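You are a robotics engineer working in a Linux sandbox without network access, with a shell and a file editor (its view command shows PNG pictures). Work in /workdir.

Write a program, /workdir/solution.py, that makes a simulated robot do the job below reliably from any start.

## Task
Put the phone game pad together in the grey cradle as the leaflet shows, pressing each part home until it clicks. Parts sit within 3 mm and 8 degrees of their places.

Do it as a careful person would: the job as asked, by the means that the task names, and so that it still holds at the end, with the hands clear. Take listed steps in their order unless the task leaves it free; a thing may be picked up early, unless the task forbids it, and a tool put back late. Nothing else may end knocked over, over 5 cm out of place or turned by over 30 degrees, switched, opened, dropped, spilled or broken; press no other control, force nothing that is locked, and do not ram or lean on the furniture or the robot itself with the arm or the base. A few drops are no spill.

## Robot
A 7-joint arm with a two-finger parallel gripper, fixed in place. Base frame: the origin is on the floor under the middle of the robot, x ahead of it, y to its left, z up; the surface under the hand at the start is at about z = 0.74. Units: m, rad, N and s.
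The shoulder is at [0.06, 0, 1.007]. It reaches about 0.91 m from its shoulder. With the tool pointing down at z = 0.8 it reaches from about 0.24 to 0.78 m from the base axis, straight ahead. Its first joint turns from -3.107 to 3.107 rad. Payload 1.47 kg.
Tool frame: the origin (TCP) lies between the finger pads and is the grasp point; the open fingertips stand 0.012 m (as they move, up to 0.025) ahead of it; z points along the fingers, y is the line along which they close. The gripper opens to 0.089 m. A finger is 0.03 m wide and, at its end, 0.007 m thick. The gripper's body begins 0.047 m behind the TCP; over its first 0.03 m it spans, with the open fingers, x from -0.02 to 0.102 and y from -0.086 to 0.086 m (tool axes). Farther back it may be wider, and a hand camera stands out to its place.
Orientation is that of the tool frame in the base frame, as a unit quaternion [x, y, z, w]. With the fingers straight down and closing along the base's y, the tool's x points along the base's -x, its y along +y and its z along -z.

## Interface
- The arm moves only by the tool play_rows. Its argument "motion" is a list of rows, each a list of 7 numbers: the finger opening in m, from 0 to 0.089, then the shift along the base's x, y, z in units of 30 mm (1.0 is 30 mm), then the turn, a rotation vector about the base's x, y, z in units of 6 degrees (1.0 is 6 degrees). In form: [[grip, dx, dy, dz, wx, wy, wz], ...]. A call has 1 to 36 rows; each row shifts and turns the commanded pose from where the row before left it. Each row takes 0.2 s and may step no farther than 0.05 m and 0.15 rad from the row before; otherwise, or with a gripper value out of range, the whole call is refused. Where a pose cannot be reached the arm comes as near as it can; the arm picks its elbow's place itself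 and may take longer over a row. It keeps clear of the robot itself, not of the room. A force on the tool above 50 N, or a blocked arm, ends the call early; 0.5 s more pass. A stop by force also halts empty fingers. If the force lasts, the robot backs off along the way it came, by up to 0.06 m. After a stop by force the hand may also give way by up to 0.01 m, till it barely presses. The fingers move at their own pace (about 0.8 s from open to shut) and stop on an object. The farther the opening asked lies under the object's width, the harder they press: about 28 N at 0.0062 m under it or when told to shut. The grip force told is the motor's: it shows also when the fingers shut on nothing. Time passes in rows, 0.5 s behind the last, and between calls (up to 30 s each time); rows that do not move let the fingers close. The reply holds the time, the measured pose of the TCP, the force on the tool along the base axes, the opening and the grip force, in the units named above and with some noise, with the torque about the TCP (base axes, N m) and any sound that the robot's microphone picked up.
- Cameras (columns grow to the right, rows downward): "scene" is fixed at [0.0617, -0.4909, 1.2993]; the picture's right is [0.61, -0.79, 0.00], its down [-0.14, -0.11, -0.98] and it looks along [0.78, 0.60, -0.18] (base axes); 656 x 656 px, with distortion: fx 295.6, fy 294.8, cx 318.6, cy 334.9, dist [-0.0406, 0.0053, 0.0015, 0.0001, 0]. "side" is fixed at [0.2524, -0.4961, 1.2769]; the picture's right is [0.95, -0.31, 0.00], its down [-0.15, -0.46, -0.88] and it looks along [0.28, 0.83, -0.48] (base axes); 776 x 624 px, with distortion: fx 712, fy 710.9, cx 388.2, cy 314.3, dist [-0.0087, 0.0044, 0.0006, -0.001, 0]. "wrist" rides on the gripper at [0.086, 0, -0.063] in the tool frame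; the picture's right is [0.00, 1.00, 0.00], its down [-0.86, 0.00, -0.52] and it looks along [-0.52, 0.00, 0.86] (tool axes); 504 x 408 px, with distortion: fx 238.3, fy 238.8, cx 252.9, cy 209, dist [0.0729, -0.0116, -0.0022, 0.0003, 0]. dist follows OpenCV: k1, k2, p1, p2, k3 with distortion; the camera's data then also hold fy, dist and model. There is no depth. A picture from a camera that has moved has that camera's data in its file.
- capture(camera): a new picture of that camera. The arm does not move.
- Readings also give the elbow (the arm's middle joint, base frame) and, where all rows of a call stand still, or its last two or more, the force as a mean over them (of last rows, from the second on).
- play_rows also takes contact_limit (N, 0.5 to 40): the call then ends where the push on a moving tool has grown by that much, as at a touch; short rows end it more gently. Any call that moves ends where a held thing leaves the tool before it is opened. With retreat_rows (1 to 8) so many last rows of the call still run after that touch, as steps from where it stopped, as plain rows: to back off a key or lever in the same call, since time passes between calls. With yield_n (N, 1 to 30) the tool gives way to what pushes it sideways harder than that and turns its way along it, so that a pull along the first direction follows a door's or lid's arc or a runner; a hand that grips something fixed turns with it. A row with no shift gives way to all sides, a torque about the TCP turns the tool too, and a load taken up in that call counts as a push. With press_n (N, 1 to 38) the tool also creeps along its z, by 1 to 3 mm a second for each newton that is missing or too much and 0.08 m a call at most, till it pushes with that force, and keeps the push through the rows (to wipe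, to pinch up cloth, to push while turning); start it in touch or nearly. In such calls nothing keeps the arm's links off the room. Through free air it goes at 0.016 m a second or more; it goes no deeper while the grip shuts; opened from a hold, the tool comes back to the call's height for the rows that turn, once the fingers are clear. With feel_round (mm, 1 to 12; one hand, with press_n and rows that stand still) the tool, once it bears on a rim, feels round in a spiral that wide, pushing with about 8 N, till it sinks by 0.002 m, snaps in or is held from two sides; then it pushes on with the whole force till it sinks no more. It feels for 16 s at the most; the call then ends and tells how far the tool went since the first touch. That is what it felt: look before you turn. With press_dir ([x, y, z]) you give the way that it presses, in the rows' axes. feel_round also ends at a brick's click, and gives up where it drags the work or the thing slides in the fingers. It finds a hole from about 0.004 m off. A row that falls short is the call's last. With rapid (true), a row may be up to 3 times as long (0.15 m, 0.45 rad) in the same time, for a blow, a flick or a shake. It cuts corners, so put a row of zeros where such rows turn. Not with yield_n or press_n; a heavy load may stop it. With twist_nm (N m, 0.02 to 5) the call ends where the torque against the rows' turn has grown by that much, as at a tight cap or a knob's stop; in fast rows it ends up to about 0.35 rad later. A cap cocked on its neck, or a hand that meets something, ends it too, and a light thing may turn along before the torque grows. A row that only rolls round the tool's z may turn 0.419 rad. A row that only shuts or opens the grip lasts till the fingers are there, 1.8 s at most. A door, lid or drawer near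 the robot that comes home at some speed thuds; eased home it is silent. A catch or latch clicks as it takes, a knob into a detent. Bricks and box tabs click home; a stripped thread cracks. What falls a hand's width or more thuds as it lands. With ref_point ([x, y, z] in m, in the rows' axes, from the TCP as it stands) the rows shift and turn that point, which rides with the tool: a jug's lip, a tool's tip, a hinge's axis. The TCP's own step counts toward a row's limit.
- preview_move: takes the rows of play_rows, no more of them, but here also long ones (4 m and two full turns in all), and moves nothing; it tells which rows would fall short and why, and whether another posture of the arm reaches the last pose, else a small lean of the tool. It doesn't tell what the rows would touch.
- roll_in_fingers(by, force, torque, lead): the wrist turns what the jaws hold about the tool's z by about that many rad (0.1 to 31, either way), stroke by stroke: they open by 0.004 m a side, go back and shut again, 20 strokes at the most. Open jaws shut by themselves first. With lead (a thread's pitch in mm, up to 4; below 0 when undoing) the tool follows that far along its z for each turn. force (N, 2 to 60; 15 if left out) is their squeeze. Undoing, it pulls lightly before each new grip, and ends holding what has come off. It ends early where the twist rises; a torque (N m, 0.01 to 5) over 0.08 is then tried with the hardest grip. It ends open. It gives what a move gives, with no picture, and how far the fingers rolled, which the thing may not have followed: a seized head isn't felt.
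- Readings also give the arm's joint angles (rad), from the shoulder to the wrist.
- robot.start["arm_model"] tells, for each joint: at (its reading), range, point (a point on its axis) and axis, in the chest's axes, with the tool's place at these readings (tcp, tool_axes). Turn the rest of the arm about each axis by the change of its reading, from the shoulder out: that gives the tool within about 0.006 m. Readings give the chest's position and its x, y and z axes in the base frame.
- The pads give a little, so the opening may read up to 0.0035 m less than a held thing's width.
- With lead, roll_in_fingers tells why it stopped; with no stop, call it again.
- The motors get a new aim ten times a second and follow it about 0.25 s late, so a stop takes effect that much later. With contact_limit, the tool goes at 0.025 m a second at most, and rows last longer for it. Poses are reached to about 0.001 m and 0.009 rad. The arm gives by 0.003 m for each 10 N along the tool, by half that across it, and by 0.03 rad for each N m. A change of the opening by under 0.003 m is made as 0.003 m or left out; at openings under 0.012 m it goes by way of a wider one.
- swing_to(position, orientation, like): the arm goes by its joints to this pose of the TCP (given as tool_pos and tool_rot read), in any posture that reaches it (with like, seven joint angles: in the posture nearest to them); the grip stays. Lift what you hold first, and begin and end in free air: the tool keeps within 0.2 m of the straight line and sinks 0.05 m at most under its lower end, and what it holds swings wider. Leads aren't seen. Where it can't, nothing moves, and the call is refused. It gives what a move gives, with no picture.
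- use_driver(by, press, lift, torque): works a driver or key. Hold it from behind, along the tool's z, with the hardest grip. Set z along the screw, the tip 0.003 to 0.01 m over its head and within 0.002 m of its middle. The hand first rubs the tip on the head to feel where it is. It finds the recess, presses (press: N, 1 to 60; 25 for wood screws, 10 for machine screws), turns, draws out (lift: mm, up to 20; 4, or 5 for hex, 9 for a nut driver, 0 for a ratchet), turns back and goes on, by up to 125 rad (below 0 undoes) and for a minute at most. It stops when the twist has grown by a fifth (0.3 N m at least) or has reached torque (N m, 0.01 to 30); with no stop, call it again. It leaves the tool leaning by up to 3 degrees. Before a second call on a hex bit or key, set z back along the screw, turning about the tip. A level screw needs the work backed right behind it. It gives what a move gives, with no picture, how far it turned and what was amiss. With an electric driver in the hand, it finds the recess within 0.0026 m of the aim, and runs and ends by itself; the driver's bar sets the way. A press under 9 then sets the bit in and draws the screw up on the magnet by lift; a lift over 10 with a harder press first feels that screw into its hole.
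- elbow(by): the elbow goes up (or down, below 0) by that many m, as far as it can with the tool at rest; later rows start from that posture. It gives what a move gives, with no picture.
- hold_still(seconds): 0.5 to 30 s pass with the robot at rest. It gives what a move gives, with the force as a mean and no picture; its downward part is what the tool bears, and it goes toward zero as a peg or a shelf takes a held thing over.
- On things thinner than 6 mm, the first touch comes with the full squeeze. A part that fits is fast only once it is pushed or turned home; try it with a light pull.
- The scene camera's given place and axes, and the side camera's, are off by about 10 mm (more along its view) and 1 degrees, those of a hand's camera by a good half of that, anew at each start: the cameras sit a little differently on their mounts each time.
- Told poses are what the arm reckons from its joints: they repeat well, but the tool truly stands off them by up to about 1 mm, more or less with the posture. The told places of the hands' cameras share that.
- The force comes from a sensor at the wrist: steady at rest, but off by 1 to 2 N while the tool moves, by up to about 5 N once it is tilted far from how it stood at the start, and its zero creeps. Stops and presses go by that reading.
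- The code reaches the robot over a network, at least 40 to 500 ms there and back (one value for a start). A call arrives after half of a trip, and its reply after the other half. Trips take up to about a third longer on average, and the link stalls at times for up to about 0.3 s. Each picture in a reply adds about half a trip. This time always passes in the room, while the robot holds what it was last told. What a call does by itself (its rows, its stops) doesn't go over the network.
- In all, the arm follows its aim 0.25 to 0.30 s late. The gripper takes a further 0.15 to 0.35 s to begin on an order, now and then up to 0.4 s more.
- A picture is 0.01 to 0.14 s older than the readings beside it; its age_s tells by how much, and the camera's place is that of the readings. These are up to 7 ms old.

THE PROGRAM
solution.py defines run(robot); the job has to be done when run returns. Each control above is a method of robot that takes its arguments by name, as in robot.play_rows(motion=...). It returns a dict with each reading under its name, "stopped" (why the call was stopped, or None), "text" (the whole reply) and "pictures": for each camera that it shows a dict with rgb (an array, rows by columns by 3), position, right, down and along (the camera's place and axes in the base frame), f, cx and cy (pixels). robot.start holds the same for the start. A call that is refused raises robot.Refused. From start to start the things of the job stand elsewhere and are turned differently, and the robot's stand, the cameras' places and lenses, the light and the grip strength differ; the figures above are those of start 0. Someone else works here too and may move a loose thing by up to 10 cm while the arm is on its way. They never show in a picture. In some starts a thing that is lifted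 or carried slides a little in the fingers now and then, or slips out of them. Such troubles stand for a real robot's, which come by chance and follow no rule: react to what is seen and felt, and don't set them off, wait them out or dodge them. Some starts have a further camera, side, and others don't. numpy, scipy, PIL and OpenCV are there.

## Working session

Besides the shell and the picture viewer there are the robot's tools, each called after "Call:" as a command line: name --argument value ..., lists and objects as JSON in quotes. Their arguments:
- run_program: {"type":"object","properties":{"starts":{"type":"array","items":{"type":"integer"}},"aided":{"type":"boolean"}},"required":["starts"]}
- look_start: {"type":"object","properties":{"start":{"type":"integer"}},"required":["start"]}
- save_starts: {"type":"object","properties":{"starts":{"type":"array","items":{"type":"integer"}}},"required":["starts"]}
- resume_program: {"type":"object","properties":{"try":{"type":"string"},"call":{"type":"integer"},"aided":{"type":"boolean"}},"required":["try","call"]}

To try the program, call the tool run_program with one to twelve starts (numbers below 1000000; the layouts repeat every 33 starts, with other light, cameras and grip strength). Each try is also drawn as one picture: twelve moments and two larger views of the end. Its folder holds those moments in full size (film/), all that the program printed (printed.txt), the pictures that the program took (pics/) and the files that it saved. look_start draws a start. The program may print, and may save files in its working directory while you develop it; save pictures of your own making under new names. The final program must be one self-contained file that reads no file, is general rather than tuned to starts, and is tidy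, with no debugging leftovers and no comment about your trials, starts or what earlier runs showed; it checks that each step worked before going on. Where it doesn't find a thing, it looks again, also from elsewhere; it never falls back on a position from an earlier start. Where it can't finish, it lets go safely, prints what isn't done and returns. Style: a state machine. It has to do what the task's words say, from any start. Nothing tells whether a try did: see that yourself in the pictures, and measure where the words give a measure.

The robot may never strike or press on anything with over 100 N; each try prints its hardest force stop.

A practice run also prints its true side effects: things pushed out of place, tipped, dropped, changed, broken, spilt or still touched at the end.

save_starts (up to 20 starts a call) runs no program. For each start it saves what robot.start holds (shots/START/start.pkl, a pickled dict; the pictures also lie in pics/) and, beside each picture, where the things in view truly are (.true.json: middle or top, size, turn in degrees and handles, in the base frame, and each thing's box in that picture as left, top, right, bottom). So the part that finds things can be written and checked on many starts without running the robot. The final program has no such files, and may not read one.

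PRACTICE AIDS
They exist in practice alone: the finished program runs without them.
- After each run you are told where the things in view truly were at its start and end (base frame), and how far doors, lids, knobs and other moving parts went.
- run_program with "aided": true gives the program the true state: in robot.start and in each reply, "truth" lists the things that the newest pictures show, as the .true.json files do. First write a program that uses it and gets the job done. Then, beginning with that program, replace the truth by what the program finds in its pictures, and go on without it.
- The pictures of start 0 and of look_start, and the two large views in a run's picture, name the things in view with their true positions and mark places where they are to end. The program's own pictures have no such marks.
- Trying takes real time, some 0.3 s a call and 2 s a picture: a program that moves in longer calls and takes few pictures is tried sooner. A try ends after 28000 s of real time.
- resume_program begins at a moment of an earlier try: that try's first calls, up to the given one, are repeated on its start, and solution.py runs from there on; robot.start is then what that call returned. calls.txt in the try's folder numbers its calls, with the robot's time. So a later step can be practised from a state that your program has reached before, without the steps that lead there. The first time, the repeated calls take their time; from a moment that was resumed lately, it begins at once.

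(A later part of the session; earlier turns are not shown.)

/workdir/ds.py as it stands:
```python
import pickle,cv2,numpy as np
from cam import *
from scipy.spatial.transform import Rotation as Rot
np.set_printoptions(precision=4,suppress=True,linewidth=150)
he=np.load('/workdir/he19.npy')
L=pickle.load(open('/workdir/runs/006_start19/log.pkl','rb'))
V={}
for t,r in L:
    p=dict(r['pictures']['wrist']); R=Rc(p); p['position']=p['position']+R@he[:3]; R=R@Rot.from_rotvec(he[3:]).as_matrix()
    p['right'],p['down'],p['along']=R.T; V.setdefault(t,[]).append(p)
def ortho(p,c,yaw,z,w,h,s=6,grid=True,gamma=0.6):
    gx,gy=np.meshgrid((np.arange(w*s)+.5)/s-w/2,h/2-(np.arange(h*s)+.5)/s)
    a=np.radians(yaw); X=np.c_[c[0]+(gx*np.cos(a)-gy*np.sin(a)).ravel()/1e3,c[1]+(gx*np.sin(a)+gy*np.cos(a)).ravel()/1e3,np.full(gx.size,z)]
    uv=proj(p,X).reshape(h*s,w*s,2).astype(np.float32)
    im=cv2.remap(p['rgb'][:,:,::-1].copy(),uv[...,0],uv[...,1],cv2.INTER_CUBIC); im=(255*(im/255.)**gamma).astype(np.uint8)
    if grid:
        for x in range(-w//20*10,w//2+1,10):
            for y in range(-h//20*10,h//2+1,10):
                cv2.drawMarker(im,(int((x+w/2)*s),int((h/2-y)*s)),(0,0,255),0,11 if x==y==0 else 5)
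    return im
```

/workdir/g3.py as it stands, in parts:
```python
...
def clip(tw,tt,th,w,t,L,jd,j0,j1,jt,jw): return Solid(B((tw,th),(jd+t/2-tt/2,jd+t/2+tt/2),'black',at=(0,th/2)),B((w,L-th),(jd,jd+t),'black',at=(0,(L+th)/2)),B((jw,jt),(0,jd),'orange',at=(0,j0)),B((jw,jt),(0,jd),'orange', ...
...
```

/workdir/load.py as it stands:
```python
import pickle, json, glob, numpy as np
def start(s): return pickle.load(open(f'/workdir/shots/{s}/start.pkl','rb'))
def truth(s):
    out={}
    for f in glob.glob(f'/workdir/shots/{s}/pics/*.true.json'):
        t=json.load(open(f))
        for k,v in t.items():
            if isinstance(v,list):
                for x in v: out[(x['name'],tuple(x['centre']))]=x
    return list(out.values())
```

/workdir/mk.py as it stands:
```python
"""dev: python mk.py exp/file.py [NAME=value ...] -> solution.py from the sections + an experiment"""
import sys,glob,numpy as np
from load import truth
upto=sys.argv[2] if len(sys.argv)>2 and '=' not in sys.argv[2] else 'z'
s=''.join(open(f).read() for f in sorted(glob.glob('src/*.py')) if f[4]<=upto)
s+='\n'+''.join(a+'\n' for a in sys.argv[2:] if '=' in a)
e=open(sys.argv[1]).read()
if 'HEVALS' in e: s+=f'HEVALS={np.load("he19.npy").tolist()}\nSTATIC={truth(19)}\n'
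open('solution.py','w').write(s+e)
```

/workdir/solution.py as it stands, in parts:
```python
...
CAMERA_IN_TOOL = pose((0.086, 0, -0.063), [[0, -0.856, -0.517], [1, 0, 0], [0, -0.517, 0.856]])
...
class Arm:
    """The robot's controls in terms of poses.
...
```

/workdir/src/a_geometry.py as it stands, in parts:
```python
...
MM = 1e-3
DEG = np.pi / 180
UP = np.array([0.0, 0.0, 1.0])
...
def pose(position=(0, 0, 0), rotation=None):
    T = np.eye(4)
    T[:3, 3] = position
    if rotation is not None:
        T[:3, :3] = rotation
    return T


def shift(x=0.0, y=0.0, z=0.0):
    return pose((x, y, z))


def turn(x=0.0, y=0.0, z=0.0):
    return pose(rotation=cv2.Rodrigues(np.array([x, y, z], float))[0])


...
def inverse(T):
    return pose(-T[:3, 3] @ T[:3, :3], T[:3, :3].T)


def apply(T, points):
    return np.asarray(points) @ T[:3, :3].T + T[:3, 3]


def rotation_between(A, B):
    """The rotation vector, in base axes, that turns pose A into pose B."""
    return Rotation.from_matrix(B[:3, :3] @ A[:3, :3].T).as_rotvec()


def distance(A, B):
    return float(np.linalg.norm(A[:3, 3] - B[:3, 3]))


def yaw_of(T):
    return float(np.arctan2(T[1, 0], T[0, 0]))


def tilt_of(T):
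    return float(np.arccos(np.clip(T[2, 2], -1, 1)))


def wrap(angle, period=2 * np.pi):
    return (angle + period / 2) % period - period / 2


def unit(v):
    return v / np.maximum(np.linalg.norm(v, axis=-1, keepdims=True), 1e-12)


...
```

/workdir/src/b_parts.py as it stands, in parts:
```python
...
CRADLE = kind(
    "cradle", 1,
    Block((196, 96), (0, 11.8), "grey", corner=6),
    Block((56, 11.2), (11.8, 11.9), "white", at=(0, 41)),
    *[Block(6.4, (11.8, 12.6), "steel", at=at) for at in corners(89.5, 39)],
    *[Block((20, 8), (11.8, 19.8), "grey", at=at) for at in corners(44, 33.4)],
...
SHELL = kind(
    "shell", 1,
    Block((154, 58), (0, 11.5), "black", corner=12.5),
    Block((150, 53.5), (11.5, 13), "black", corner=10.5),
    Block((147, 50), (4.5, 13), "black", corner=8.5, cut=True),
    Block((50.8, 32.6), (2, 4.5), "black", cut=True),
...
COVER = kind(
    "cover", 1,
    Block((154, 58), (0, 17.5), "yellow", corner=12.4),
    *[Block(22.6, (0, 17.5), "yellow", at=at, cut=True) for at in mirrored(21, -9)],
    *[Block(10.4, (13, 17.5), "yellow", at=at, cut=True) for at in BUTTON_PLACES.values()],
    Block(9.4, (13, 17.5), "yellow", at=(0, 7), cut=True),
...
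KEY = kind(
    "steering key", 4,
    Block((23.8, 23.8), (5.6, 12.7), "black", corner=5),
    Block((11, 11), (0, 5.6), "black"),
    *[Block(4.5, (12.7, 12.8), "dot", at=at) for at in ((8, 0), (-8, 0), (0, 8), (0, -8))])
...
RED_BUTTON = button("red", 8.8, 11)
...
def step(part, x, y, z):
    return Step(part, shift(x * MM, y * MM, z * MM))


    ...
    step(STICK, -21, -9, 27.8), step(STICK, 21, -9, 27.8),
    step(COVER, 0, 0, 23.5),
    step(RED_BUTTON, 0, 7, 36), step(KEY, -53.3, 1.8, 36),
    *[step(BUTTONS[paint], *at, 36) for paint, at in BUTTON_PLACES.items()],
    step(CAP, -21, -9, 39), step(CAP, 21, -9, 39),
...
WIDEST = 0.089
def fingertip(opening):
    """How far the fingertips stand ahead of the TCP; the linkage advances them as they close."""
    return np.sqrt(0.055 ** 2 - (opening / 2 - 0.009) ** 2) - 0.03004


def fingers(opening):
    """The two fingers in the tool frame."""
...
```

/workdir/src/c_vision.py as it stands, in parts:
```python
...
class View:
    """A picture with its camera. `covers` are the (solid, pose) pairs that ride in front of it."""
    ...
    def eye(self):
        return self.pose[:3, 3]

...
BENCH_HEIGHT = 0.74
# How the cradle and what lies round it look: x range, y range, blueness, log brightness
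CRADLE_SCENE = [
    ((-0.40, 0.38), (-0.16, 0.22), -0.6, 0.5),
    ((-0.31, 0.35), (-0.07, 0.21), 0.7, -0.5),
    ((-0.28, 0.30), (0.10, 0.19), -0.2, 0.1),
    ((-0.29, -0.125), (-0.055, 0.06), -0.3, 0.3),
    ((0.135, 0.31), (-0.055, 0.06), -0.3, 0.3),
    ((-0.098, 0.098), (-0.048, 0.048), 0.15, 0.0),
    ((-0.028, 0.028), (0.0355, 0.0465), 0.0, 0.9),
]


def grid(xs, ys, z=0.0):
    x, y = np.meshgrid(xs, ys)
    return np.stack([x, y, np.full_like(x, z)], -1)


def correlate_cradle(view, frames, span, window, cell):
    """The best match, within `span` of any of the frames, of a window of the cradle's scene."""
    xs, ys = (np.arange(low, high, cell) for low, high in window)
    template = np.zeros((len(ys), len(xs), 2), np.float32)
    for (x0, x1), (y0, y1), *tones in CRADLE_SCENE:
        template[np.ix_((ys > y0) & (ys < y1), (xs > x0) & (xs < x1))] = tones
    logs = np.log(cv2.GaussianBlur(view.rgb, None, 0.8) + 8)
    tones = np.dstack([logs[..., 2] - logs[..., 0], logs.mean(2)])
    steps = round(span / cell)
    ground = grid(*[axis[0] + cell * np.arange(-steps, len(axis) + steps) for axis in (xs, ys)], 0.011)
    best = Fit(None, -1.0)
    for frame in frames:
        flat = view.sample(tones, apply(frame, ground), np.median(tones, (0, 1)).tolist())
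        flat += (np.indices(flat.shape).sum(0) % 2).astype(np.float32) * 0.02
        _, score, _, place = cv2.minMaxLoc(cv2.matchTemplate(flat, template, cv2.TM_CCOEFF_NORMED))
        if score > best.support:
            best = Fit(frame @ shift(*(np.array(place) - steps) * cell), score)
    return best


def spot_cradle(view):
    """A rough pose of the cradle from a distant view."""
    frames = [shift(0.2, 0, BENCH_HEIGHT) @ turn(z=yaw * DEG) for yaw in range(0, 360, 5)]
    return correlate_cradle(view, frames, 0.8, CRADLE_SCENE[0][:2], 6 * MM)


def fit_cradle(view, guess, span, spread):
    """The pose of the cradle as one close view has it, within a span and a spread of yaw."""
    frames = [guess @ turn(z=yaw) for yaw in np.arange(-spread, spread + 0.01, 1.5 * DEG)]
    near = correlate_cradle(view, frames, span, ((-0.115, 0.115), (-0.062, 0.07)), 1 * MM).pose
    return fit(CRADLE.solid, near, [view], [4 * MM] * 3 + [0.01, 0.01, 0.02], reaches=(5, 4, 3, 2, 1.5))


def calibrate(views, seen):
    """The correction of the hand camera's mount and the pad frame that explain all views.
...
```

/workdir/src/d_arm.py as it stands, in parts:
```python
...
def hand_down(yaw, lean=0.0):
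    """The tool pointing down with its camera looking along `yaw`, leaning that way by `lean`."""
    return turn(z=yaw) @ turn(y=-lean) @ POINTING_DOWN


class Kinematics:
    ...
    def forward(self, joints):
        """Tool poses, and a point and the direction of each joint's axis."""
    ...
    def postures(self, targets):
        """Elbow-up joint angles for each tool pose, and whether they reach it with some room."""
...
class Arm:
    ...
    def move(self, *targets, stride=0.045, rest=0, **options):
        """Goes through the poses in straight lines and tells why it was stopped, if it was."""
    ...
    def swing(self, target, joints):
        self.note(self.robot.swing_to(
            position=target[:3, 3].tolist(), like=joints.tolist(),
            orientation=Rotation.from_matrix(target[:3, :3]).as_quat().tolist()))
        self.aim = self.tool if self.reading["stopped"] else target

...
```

View /workdir/v/a.png

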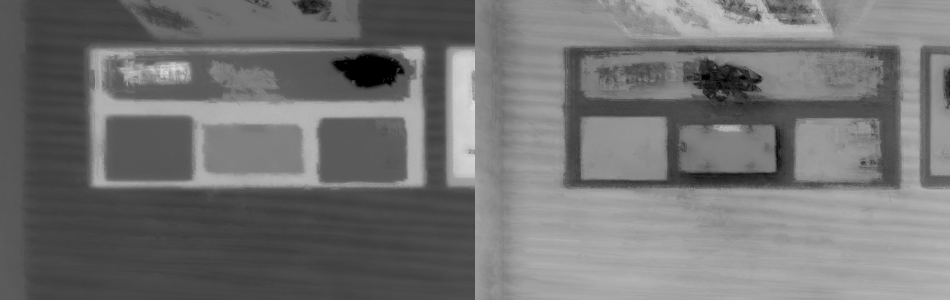

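```bash
cd /workdir && python - <<'E'
s=open('src/c_vision.py').read()
old=s[s.index('CRADLE_SCENE = ['):s.index('def grid(')]
new='''CRADLE_SCENE = [
    ((-0.40, 0.37), (-0.16, 0.22), -0.6, 0.15),
    ((-0.32, 0.345), (-0.07, 0.21), 0.5, -0.6),
    ((-0.29, 0.315), (0.10, 0.195), -0.4, -0.2),
    ((-0.29, -0.12), (-0.058, 0.065), -0.4, 0.2),
    ((0.135, 0.31), (-0.058, 0.065), -0.4, 0.2),
    ((-0.098, 0.098), (-0.048, 0.048), 0.0, 0.0),
    ((-0.028, 0.028), (0.0355, 0.0465), -0.1, 0.7),
]


'''
s=s.replace(old,new).replace("template[np.ix_((ys > y0) & (ys < y1), (xs > x0) & (xs < x1))]","template[np.ix_((ys >= y0) & (ys < y1), (xs >= x0) & (xs < x1))]")
open('src/c_vision.py','w').write(s)
s=open('src/b_parts.py').read()
s=s.replace("step(COVER, 0, 0, 23.5)","step(COVER, 0, 0, 24)").replace("step(RED_BUTTON, 0, 7, 36), step(KEY, -53.3, 1.8, 36)","step(RED_BUTTON, 0, 7, 37), step(KEY, -53.6, 2, 37)").replace("*at, 36)","*at, 37)")
open('src/b_parts.py','w').write(s)
E
cat > src/e_bench.py <<'E'


# ---------------------------------------------------------------- room to move

CLUTTER = 0.026  # no loose thing on the bench is taller than this


def lattice(xs, ys, zs):
    return np.array(list(itertools.product(xs, ys, zs)), float) * MM


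def hand_outline(opening):
    """Points on the outside of the hand in the tool frame: on the fingertips, and farther back."""
    tip, half = fingertip(opening) / MM, opening / 2 / MM
    faces = [side * (half + depth) for side in (-1, 1) for depth in (0.3, 3.5, 7)]
    ribs = [side * (half + depth) for side in (-1, 1) for depth in (10, 13.5)]
    tips = np.vstack([lattice(np.linspace(-15, 15, 13), faces, [tip]),
                      lattice((-15, 15), faces, tip - np.arange(3, 38, 3)),
                      lattice(np.linspace(-11, 11, 9), ribs, [tip - 9]),
                      lattice((-11, 11), ribs, tip - np.arange(12, 38, 4))])
    body = np.vstack([lattice((-12, 0, 12), np.linspace(-half - 14, half + 14, 9), [tip - 40]),
                      lattice((-8, 8), (-half - 25, half + 25), [tip - 55]),
                      lattice((-8, 8), (-half - 38, half + 38), (tip - 70, tip - 90)),
                      lattice((-18, 0, 18), np.linspace(-48, 48, 7), [-47]),
                      lattice((-32, 32), (-45, -15, 15, 45), (-80, -115, -150)),
                      lattice((-42, 0, 42), (-42, 0, 42), (-170, -210, -250)),
                      lattice((-60,), (-14, 14), (-80, -120)),
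                      lattice((80, 95, 112), (-12, 12), (-55, -75, -92)),
                      lattice((50, 65), (0,), (-90,))])
    return tips, body


class Relief:
    """The heights of everything on the bench, on a grid of 1 mm in the pad frame."""

    CORNER = np.array([-0.8, -0.7])
    SHAPE = (1400, 1600)

    def __init__(self, pad, things, floor=0.0):
        self.to_pad = inverse(pad)
        x, y = (start + MM * np.arange(count) for start, count in zip(self.CORNER, self.SHAPE[::-1]))
        heights = np.full(self.SHAPE, floor, np.float32)
        leaflet = np.clip((y - 0.222) * 1.8, floor, 0.3)
        heights[:, np.abs(x) < 0.31] = leaflet[:, None]
        heights[:, x > 0.39] = np.maximum(leaflet, 0.04)[:, None]
        heights[:, x < -0.445] = heights[y > 0.44] = 1.0
        for solid, T in things:
            self.stamp(heights, solid, self.to_pad @ T)
        self.near = cv2.dilate(heights, np.ones((3, 3), np.uint8))
        self.wide = cv2.dilate(heights, np.ones((19, 19), np.uint8))

    def stamp(self, heights, solid, T):
        reach = int(solid.radius / MM) + 2
        column, row = np.clip(self.cells(apply(T, solid.centre)) - reach, 0, None)
        patch = heights[row:row + 2 * reach, column:column + 2 * reach]
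        own = np.zeros_like(patch)
        for block in solid.blocks:
            points = apply(T, block.vertices)
            outline = cv2.convexHull(self.cells(points) - np.array([column, row], np.int32))
            inside = cv2.fillConvexPoly(np.zeros(patch.shape, np.uint8), outline, 1) > 0
            if not block.cut:
                own[inside] = np.maximum(own[inside], points[:, 2].max())
            elif tilt_of(T) < 3 * DEG:
                own[inside] = points[:, 2].min()
        np.maximum(patch, own, out=patch)

    def cells(self, points):
        cells = np.round((points[..., :2] - self.CORNER) / MM).astype(np.int32)
        return np.clip(cells, 0, np.array(self.SHAPE[::-1], np.int32) - 1)

    def gap(self, poses, points, wide=False):
        """For each pose: how high the lowest of the points that ride on it is over what is below."""
        poses = self.to_pad @ np.asarray(poses)
        placed = points @ poses[:, :3, :3].transpose(0, 2, 1) + poses[:, None, :3, 3]
        cells = self.cells(placed)
        heights = (self.wide if wide else self.near)[cells[..., 1], cells[..., 0]]
        return (placed[..., 2] - heights).min(1)

    def hand_gap(self, tools, opening):
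        tips, body = hand_outline(opening)
        return np.minimum(self.gap(tools, tips), self.gap(tools, body, wide=True) - 4 * MM)


class Pilot:
    """Takes the hand from place to place over the relief."""

    def __init__(self, arm):
        self.arm = arm
        self.kinematics = arm.kinematics

    def travel(self, target, relief, load=np.zeros((0, 3))):
        """Goes to a pose, no higher than needed; `load` are points of a held part in the tool frame."""
        arm = self.arm
        outline = np.vstack([*hand_outline(arm.opening), *hand_outline(max(arm.grip, arm.opening)), load])
        goal = self.kinematics.postures([target])[0][0]
        change = np.abs(goal - arm.joints)
        if max(2 * change[2], change[4]) < 1.3:
            if not arm.move(*self.route(target, goal, relief, outline), target, rest=1) \
                    and distance(arm.tool, target) < 3 * MM \
                    and np.linalg.norm(rotation_between(arm.tool, target)) < 0.03:
                return True
        for rise in np.arange(0.02, 0.3, 0.02):
            ends = [shift(z=rise) @ T for T in (arm.aim, target)]
            joints = self.kinematics.postures(ends)[0]
            sweep = self.kinematics.forward(np.linspace(arm.joints, joints[1], 30))[0]
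            sweep[:, 2, 3] += np.linspace(rise, 0, 30)
            if relief.gap(sweep, outline, wide=True).min() > 0.045:
                break
        arm.move(ends[0])
        arm.swing(ends[1], joints[1])
        return not arm.move(target, rest=1) and distance(arm.tool, target) < 3 * MM

    def route(self, target, goal, relief, outline):
        """Poses on a straight way that turn as the joints would, lifted clear of the relief."""
        start, ends = self.arm.aim, np.array([self.arm.joints, goal])
        count = int(max(distance(start, target) / 0.04, np.abs(ends[1] - ends[0]).max() / 0.13)) + 2
        way = self.kinematics.forward(np.linspace(*ends, count))[0]
        way[0], way[-1] = start, target
        way[:, :3, 3] = np.linspace(start[:3, 3], target[:3, 3], count)
        radii = np.linalg.norm(way[:, :2, 3], axis=1, keepdims=True)
        way[1:-1, :2, 3] *= np.maximum(1, min(0.36, radii[0, 0], radii[-1, 0]) / radii[1:-1])
        lift = np.clip(0.01 - relief.gap(way, outline, wide=True), 0, 0.3)
        heights = np.pad(way[:, 2, 3] + lift, 1, mode="edge")
        around = np.max([heights[:-2], heights[1:-1], heights[2:]], 0)
        lifted = np.convolve(lift > 0, np.ones(3))[1:-1] > 0
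        way[lifted, 2, 3] = around[lifted]
        return way

    def viewpoint(self, point, distance_wanted, relief, slant=20 * DEG, unlike=(), facing=None):
        """A reachable tool pose that shows the point from about that far and that slant.

        The line of sight differs from those in `unlike`; `facing` is a yaw to prefer.
        """
        tools, costs = [], []
        for yaw, lean, off_axis, stretch in itertools.product(
                np.arange(0, 360, 15) * DEG, np.arange(-30, 61, 15) * DEG, (15 * DEG, 30 * DEG), (1, 1.25, 1.6)):
            tool = hand_down(yaw, lean)
            sight = tool[:3, :3] @ (-np.sin(off_axis), 0, np.cos(off_axis))
            tool[:3, 3] = point - sight * distance_wanted * stretch - tool[:3, :3] @ CAMERA_IN_TOOL[:3, 3]
            likeness = sum(max(0, 45 * DEG - np.arccos(np.clip(sight @ other, -1, 1))) for other in unlike)
            turned = np.linalg.norm(rotation_between(self.arm.aim, tool)) if facing is None \
                else 4 * abs(wrap(yaw - facing))
            tools.append(tool)
            costs.append(abs(np.arccos(-sight[2]) - slant) + 2 * likeness + 0.15 * turned
                         + 0.3 * abs(lean) + stretch)
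        tools = np.array(tools)[np.argsort(costs)]
        tools = tools[relief.hand_gap(tools, WIDEST) > 0.015]
        for first in range(0, len(tools), 40):
            reached = self.kinematics.postures(tools[first:first + 40])[1]
            if reached.any():
                return tools[first + reached.argmax()]
        return None
E
cat > exp/e4.py <<'E'

import pickle
def run(robot):
    arm=Arm(robot); pilot=Pilot(arm); log=[]; TR={}
    orig=robot.capture
    def look(tag):
        r=orig(camera='wrist'); pic=r['pictures']['wrist']
        view=View(pic); view.tool = pose(arm.tool[:3, 3], view.pose[:3, :3] @ CAMERA_IN_TOOL[:3, :3].T)
        view.pose = view.tool @ CAMERA_IN_TOOL @ arm.mount; view.covers = [(fingers(arm.opening), view.tool)]
        log.append((tag,pic,view.tool,arm.opening,r.get('truth')))
        for t in r.get('truth') or []:
            old=TR.setdefault(t['name'],[])
            near=[i for i,o in enumerate(old) if np.linalg.norm(np.array(o['centre'])-t['centre'])<0.012]
            if near: old[near[0]]=t
            elif len(old)<(2 if t['name'] in('rumble motor','stick module','thumb cap') else 1): old.append(t)
        return view
    def see(tag,point,dist,**k):
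        T=pilot.viewpoint(point,dist,relief,**k)
        if T is None: print('no view',tag); return None
        t=arm.reading['t']
        if not pilot.travel(T,relief): print('travel failed',tag,arm.reading['stopped'],distance(arm.tool,T))
        return look(tag)
    info={}
    try:
        pad=spot_cradle(View(robot.start['pictures']['scene'])).pose
        relief=Relief(pad@shift(0,-0.04),[],CLUTTER)
        v=see('first',pad[:3,3],0.26,slant=15*DEG,facing=yaw_of(pad)+np.pi)
        f=fit_cradle(v,pad,0.07,6*DEG); print('first',f.pose[:3,3].round(4),round(f.support,2))
        pad=shift(*f.pose[:2,3],BENCH_HEIGHT)@turn(z=yaw_of(f.pose)); relief=Relief(pad,[],CLUTTER)
        views=[v]; seen=[f.pose]
        for yaw,slant,d in ((180,15,0.16),(135,50,0.17),(225,35,0.17),(315,35,0.17),(0,15,0.16),(45,50,0.17),(0,50,0.17)):
            v=see('calib',pad[:3,3]+UP*0.012,d,slant=slant*DEG,facing=yaw_of(pad)+yaw*DEG)
            f=fit_cradle(v,pad,0.02,3*DEG); views.append(v); seen.append(f.pose); print(round(f.support,2),end=' ')
        mount,pad,err=calibrate(views,seen); arm.mount=mount
        print('\nmount',(mount[:3,3]*1000).round(2),rotation_between(np.eye(4),mount).round(4),'pad',pad[:3,3].round(4),round(yaw_of(pad)/DEG,2),round(tilt_of(pad),4),round(err,2))
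        info.update(mount=mount,pad=pad); relief=Relief(pad,[],CLUTTER)
        for x,y in [(x,0.13) for x in(0.3,0.1,-0.1,-0.3)]+[(x,-0.03) for x in(-0.3,-0.1,0.1,0.3)]+[(x,-0.19) for x in(0.3,0.1,-0.1,-0.3)]:
            see('survey',apply(pad,(x,y,0)),0.25,slant=15*DEG)
        things=[t for v in TR.values() for t in v]; print(len(things),'things')
        things.sort(key=lambda t:apply(inverse(pad),t['centre'])[0])
        for t in things:
            P=np.array(t['centre']); d=0.17 if t['size'][0]>0.1 else 0.135
            v=see('close '+t['name'],P,d,slant=20*DEG)
            if v is not None and (t['tilt']>2 or 'button' in t['name'] or 'cap' in t['name'] or 'shell' in t['name']): see('close2 '+t['name'],P,d,slant=45*DEG,unlike=[unit(P-v.eye)])
    finally:
        pickle.dump((log,info,{k:v for k,v in robot.start.items() if k!='pictures'}),open('log.pkl','wb'))
E
python mk.py exp/e4.py && python - <<'E'
exec(open('/workdir/dev.py').read())
from load import *
import time
class R: start=start(19)
arm=Arm(R); pl=Pilot(arm); t=time.time()
f=spot_cradle(View(R.start['pictures']['scene'])); pad=f.pose; print(f.support)
rel=Relief(pad,[(CRADLE.solid,pad),(SHELL.solid,pad@shift(z=0.012))],0); print(time.time()-t)
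cv2.imwrite('v/a.png',np.clip(rel.near[620:780,680:920]*7000,0,255).astype(np.uint8))
rel=Relief(pad,[],CLUTTER)
for yaw,slant,d in ((180,15,0.16),(135,50,0.17),(225,35,0.17),(315,35,0.17),(0,15,0.16),(45,50,0.17),(0,50,0.17)):
    t=time.time(); T=pl.viewpoint(pad[:3,3],d,rel,slant=slant*DEG,facing=yaw_of(pad)+yaw*DEG); print(T[:3,3],T[:3,2],T[:3,0],time.time()-t)
from ds import V
PAD=shift(0.5493,-0.0791,0.74)@turn(z=-89.91*DEG)
L=pickle.load(open('/workdir/runs/006_start19/log.pkl','rb')); vs=[View(r['pictures']['wrist']) for t,r in L if t=='cradle']
fs=[fit_cradle(v,PAD,0.02,3*DEG) for v in vs]; print([(f.pose[:3,3],round(f.support,2)) for f in fs]); m,p,e=calibrate(vs,[f.pose for f in fs]); print(m[:3,3],rotation_between(np.eye(4),m),p[:3,3],e)
E
```

```text
0.5858638882637024
3.456766128540039
[ 0.524  -0.0511  0.8308] [ 0.  0. -1.] [-0. -1. -0.] 0.17139101028442383
[ 0.5096 -0.1104  0.821 ] [ 0.183   0.183  -0.9659] [-0.683  -0.683  -0.2588] 0.163527250289917
[ 0.5231 -0.0951  0.8235] [-0.  0. -1.] [ 0.7071 -0.7071 -0.    ] 0.16380596160888672
[ 0.5231 -0.0969  0.8235] [-0. -0. -1.] [ 0.7071  0.7071 -0.    ] 0.180283784866333
[ 0.524  -0.1409  0.8308] [-0. -0. -1.] [ 0.  1. -0.] 0.17232751846313477
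[ 0.5096 -0.0816  0.821 ] [ 0.183  -0.183  -0.9659] [-0.683   0.683  -0.2588] 0.1713566780090332
[ 0.524  -0.0756  0.821 ] [-0.     -0.2588 -0.9659] [ 0.      0.9659 -0.2588] 0.19661974906921387
[(array([ 0.5471, -0.0829,  0.7423]), 0.84), (array([ 0.5464, -0.0827,  0.7404]), 0.78), (array([ 0.5517, -0.0826,  0.7411]), 0.83), (array([ 0.5526, -0.0771,  0.7419]), 0.86), (array([ 0.5464, -0.0763,  0.7419]), 0.88)]
[0.0044 0.0008 0.0026] [-0.003  -0.0083  0.0043] [ 0.5493 -0.0792  0.7406] 0.21212376965116345
```

```bash
cd /workdir && sed -i 's/((180,15,0.16),(135,50,0.17),(225,35,0.17),(315,35,0.17),(0,15,0.16),(45,50,0.17),(0,50,0.17))/((180,10,0.16),(180,62,0.17),(240,35,0.17),(120,62,0.17),(60,62,0.17),(0,10,0.16),(0,62,0.17),(-60,35,0.17))/' exp/e4.py && python mk.py exp/e4.py
```

```text
(no output)
```

Call:
run_program --starts '[9,21]' --aided true

```text
start 9: the program ran to its end; ended at 231 s after 99 calls; force stops 0; side effects: none; picture: runs/011_start9/film.png
truly, at the start (base frame, m): pad shell middle [0.7, 0.33, 0.754], turned -92.0 degrees; pouch cell middle [0.59, 0.052, 0.756], turned -86.0 degrees; rumble motor middle [0.451, 0.373, 0.745], turned 111.0 degrees; rumble motor middle [0.459, 0.095, 0.745], turned 46.0 degrees; pad circuit board middle [0.7, 0.505, 0.754], turned -87.0 degrees; stick module middle [0.616, 0.252, 0.748], turned 100.0 degrees; stick module middle [0.557, 0.163, 0.752], turned -137.0 degrees; pad cover middle [0.67, 0.08, 0.752], turned -86.0 degrees; steering key middle [0.612, 0.397, 0.746], turned 159.0 degrees; red button middle [0.496, -0.018, 0.745], turned -58.0 degrees; orange button middle [0.343, 0.461, 0.746], turned 29.0 degrees; teal button middle [0.405, 0.379, 0.746], turned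 -101.0 degrees; purple button middle [0.583, 0.561, 0.75], turned -111.0 degrees; white button middle [0.482, 0.606, 0.745], turned 86.0 degrees; thumb cap middle [0.55, 0.694, 0.749], turned -104.0 degrees; thumb cap middle [0.499, 0.501, 0.753], turned 10.0 degrees
truly, at the end (base frame, m): pad shell middle [0.7, 0.33, 0.754], turned -92.0 degrees; pouch cell middle [0.59, 0.052, 0.756], turned -86.0 degrees; rumble motor middle [0.451, 0.373, 0.745], turned 111.0 degrees; rumble motor middle [0.459, 0.095, 0.745], turned 46.0 degrees; pad circuit board middle [0.7, 0.505, 0.754], turned -87.0 degrees; stick module middle [0.616, 0.252, 0.748], turned 100.0 degrees; stick module middle [0.557, 0.163, 0.752], turned -137.0 degrees; pad cover middle [0.67, 0.08, 0.752], turned -86.0 degrees; steering key middle [0.612, 0.397, 0.746], turned 159.0 degrees; red button middle [0.496, -0.018, 0.745], turned -58.0 degrees; orange button middle [0.343, 0.461, 0.746], turned 29.0 degrees; teal button middle [0.405, 0.379, 0.746], turned -101.0 degrees; purple button middle [0.583, 0.561, 0.75], turned -111.0 degrees; white button middle [0.482, 0.606, 0.745], turned 86.0 degrees; thumb cap middle [0.55, 0.694, 0.749], turned -104.0 degrees; thumb cap middle [0.499, 0.501, 0.753], turned 10.0 degrees
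first [0.5491 0.3127 0.739 ] 0.81
0.77 0.72 0.79 0.73 0.54 0.83 0.39 0.83 
mount [-0.48  3.23  2.15] [-0.0156 -0.0005 -0.0043] pad [0.5498 0.3205 0.7399] -90.19 0.0014 0.23
16 things

start 21: the program ran to its end; ended at 182 s after 98 calls; force stops 0; side effects: none; picture: runs/011_start21/film.png
truly, at the start (base frame, m): pad shell middle [0.515, -0.209, 0.75], turned 17.0 degrees; pouch cell middle [0.489, -0.487, 0.756], turned -131.0 degrees; rumble motor middle [0.317, -0.398, 0.745], turned -98.0 degrees; rumble motor middle [0.401, -0.527, 0.745], turned 21.0 degrees; pad circuit board middle [0.887, -0.244, 0.754], turned -132.0 degrees; stick module middle [0.552, -0.387, 0.752], turned -64.0 degrees; stick module middle [0.721, -0.28, 0.748], turned -60.0 degrees; pad cover middle [0.741, -0.4, 0.753], turned -159.0 degrees; steering key middle [0.703, -0.038, 0.746], turned -37.0 degrees; red button middle [0.354, -0.501, 0.745], turned -154.0 degrees; orange button middle [0.781, -0.14, 0.75], turned 138.0 degrees; teal button middle [0.756, -0.161, 0.75], turned -160.0 degrees; purple button middle [0.9, -0.064, 0.745], turned -47.0 degrees; white button middle [0.656, -0.361, 0.746], turned 126.0 degrees; thumb cap middle [0.603, -0.138, 0.749], turned -89.0 degrees; thumb cap middle [0.62, 0.068, 0.749], turned 16.0 degrees
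truly, at the end (base frame, m): pad shell middle [0.515, -0.209, 0.75], turned 17.0 degrees; pouch cell middle [0.489, -0.487, 0.756], turned -131.0 degrees; rumble motor middle [0.317, -0.398, 0.745], turned -98.0 degrees; rumble motor middle [0.401, -0.527, 0.745], turned 21.0 degrees; pad circuit board middle [0.887, -0.244, 0.754], turned -132.0 degrees; stick module middle [0.552, -0.387, 0.752], turned -64.0 degrees; stick module middle [0.721, -0.28, 0.748], turned -60.0 degrees; pad cover middle [0.741, -0.4, 0.753], turned -159.0 degrees; steering key middle [0.703, -0.038, 0.746], turned -37.0 degrees; red button middle [0.354, -0.501, 0.745], turned -154.0 degrees; orange button middle [0.781, -0.14, 0.75], turned 138.0 degrees; teal button middle [0.756, -0.161, 0.75], turned -160.0 degrees; purple button middle [0.9, -0.064, 0.745], turned -47.0 degrees; white button middle [0.656, -0.361, 0.746], turned 126.0 degrees; thumb cap middle [0.603, -0.138, 0.749], turned -89.0 degrees; thumb cap middle [0.62, 0.068, 0.749], turned 16.0 degrees
first [ 0.6514 -0.276   0.7402] 0.83
0.8 0.74 0.85 0.5 0.75 0.85 0.76 0.83 
mount [4.19 3.38 2.27] [0.002  0.0068 0.0039] pad [ 0.6499 -0.2688  0.7396] -135.1 0.0028 0.23
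16 things
```

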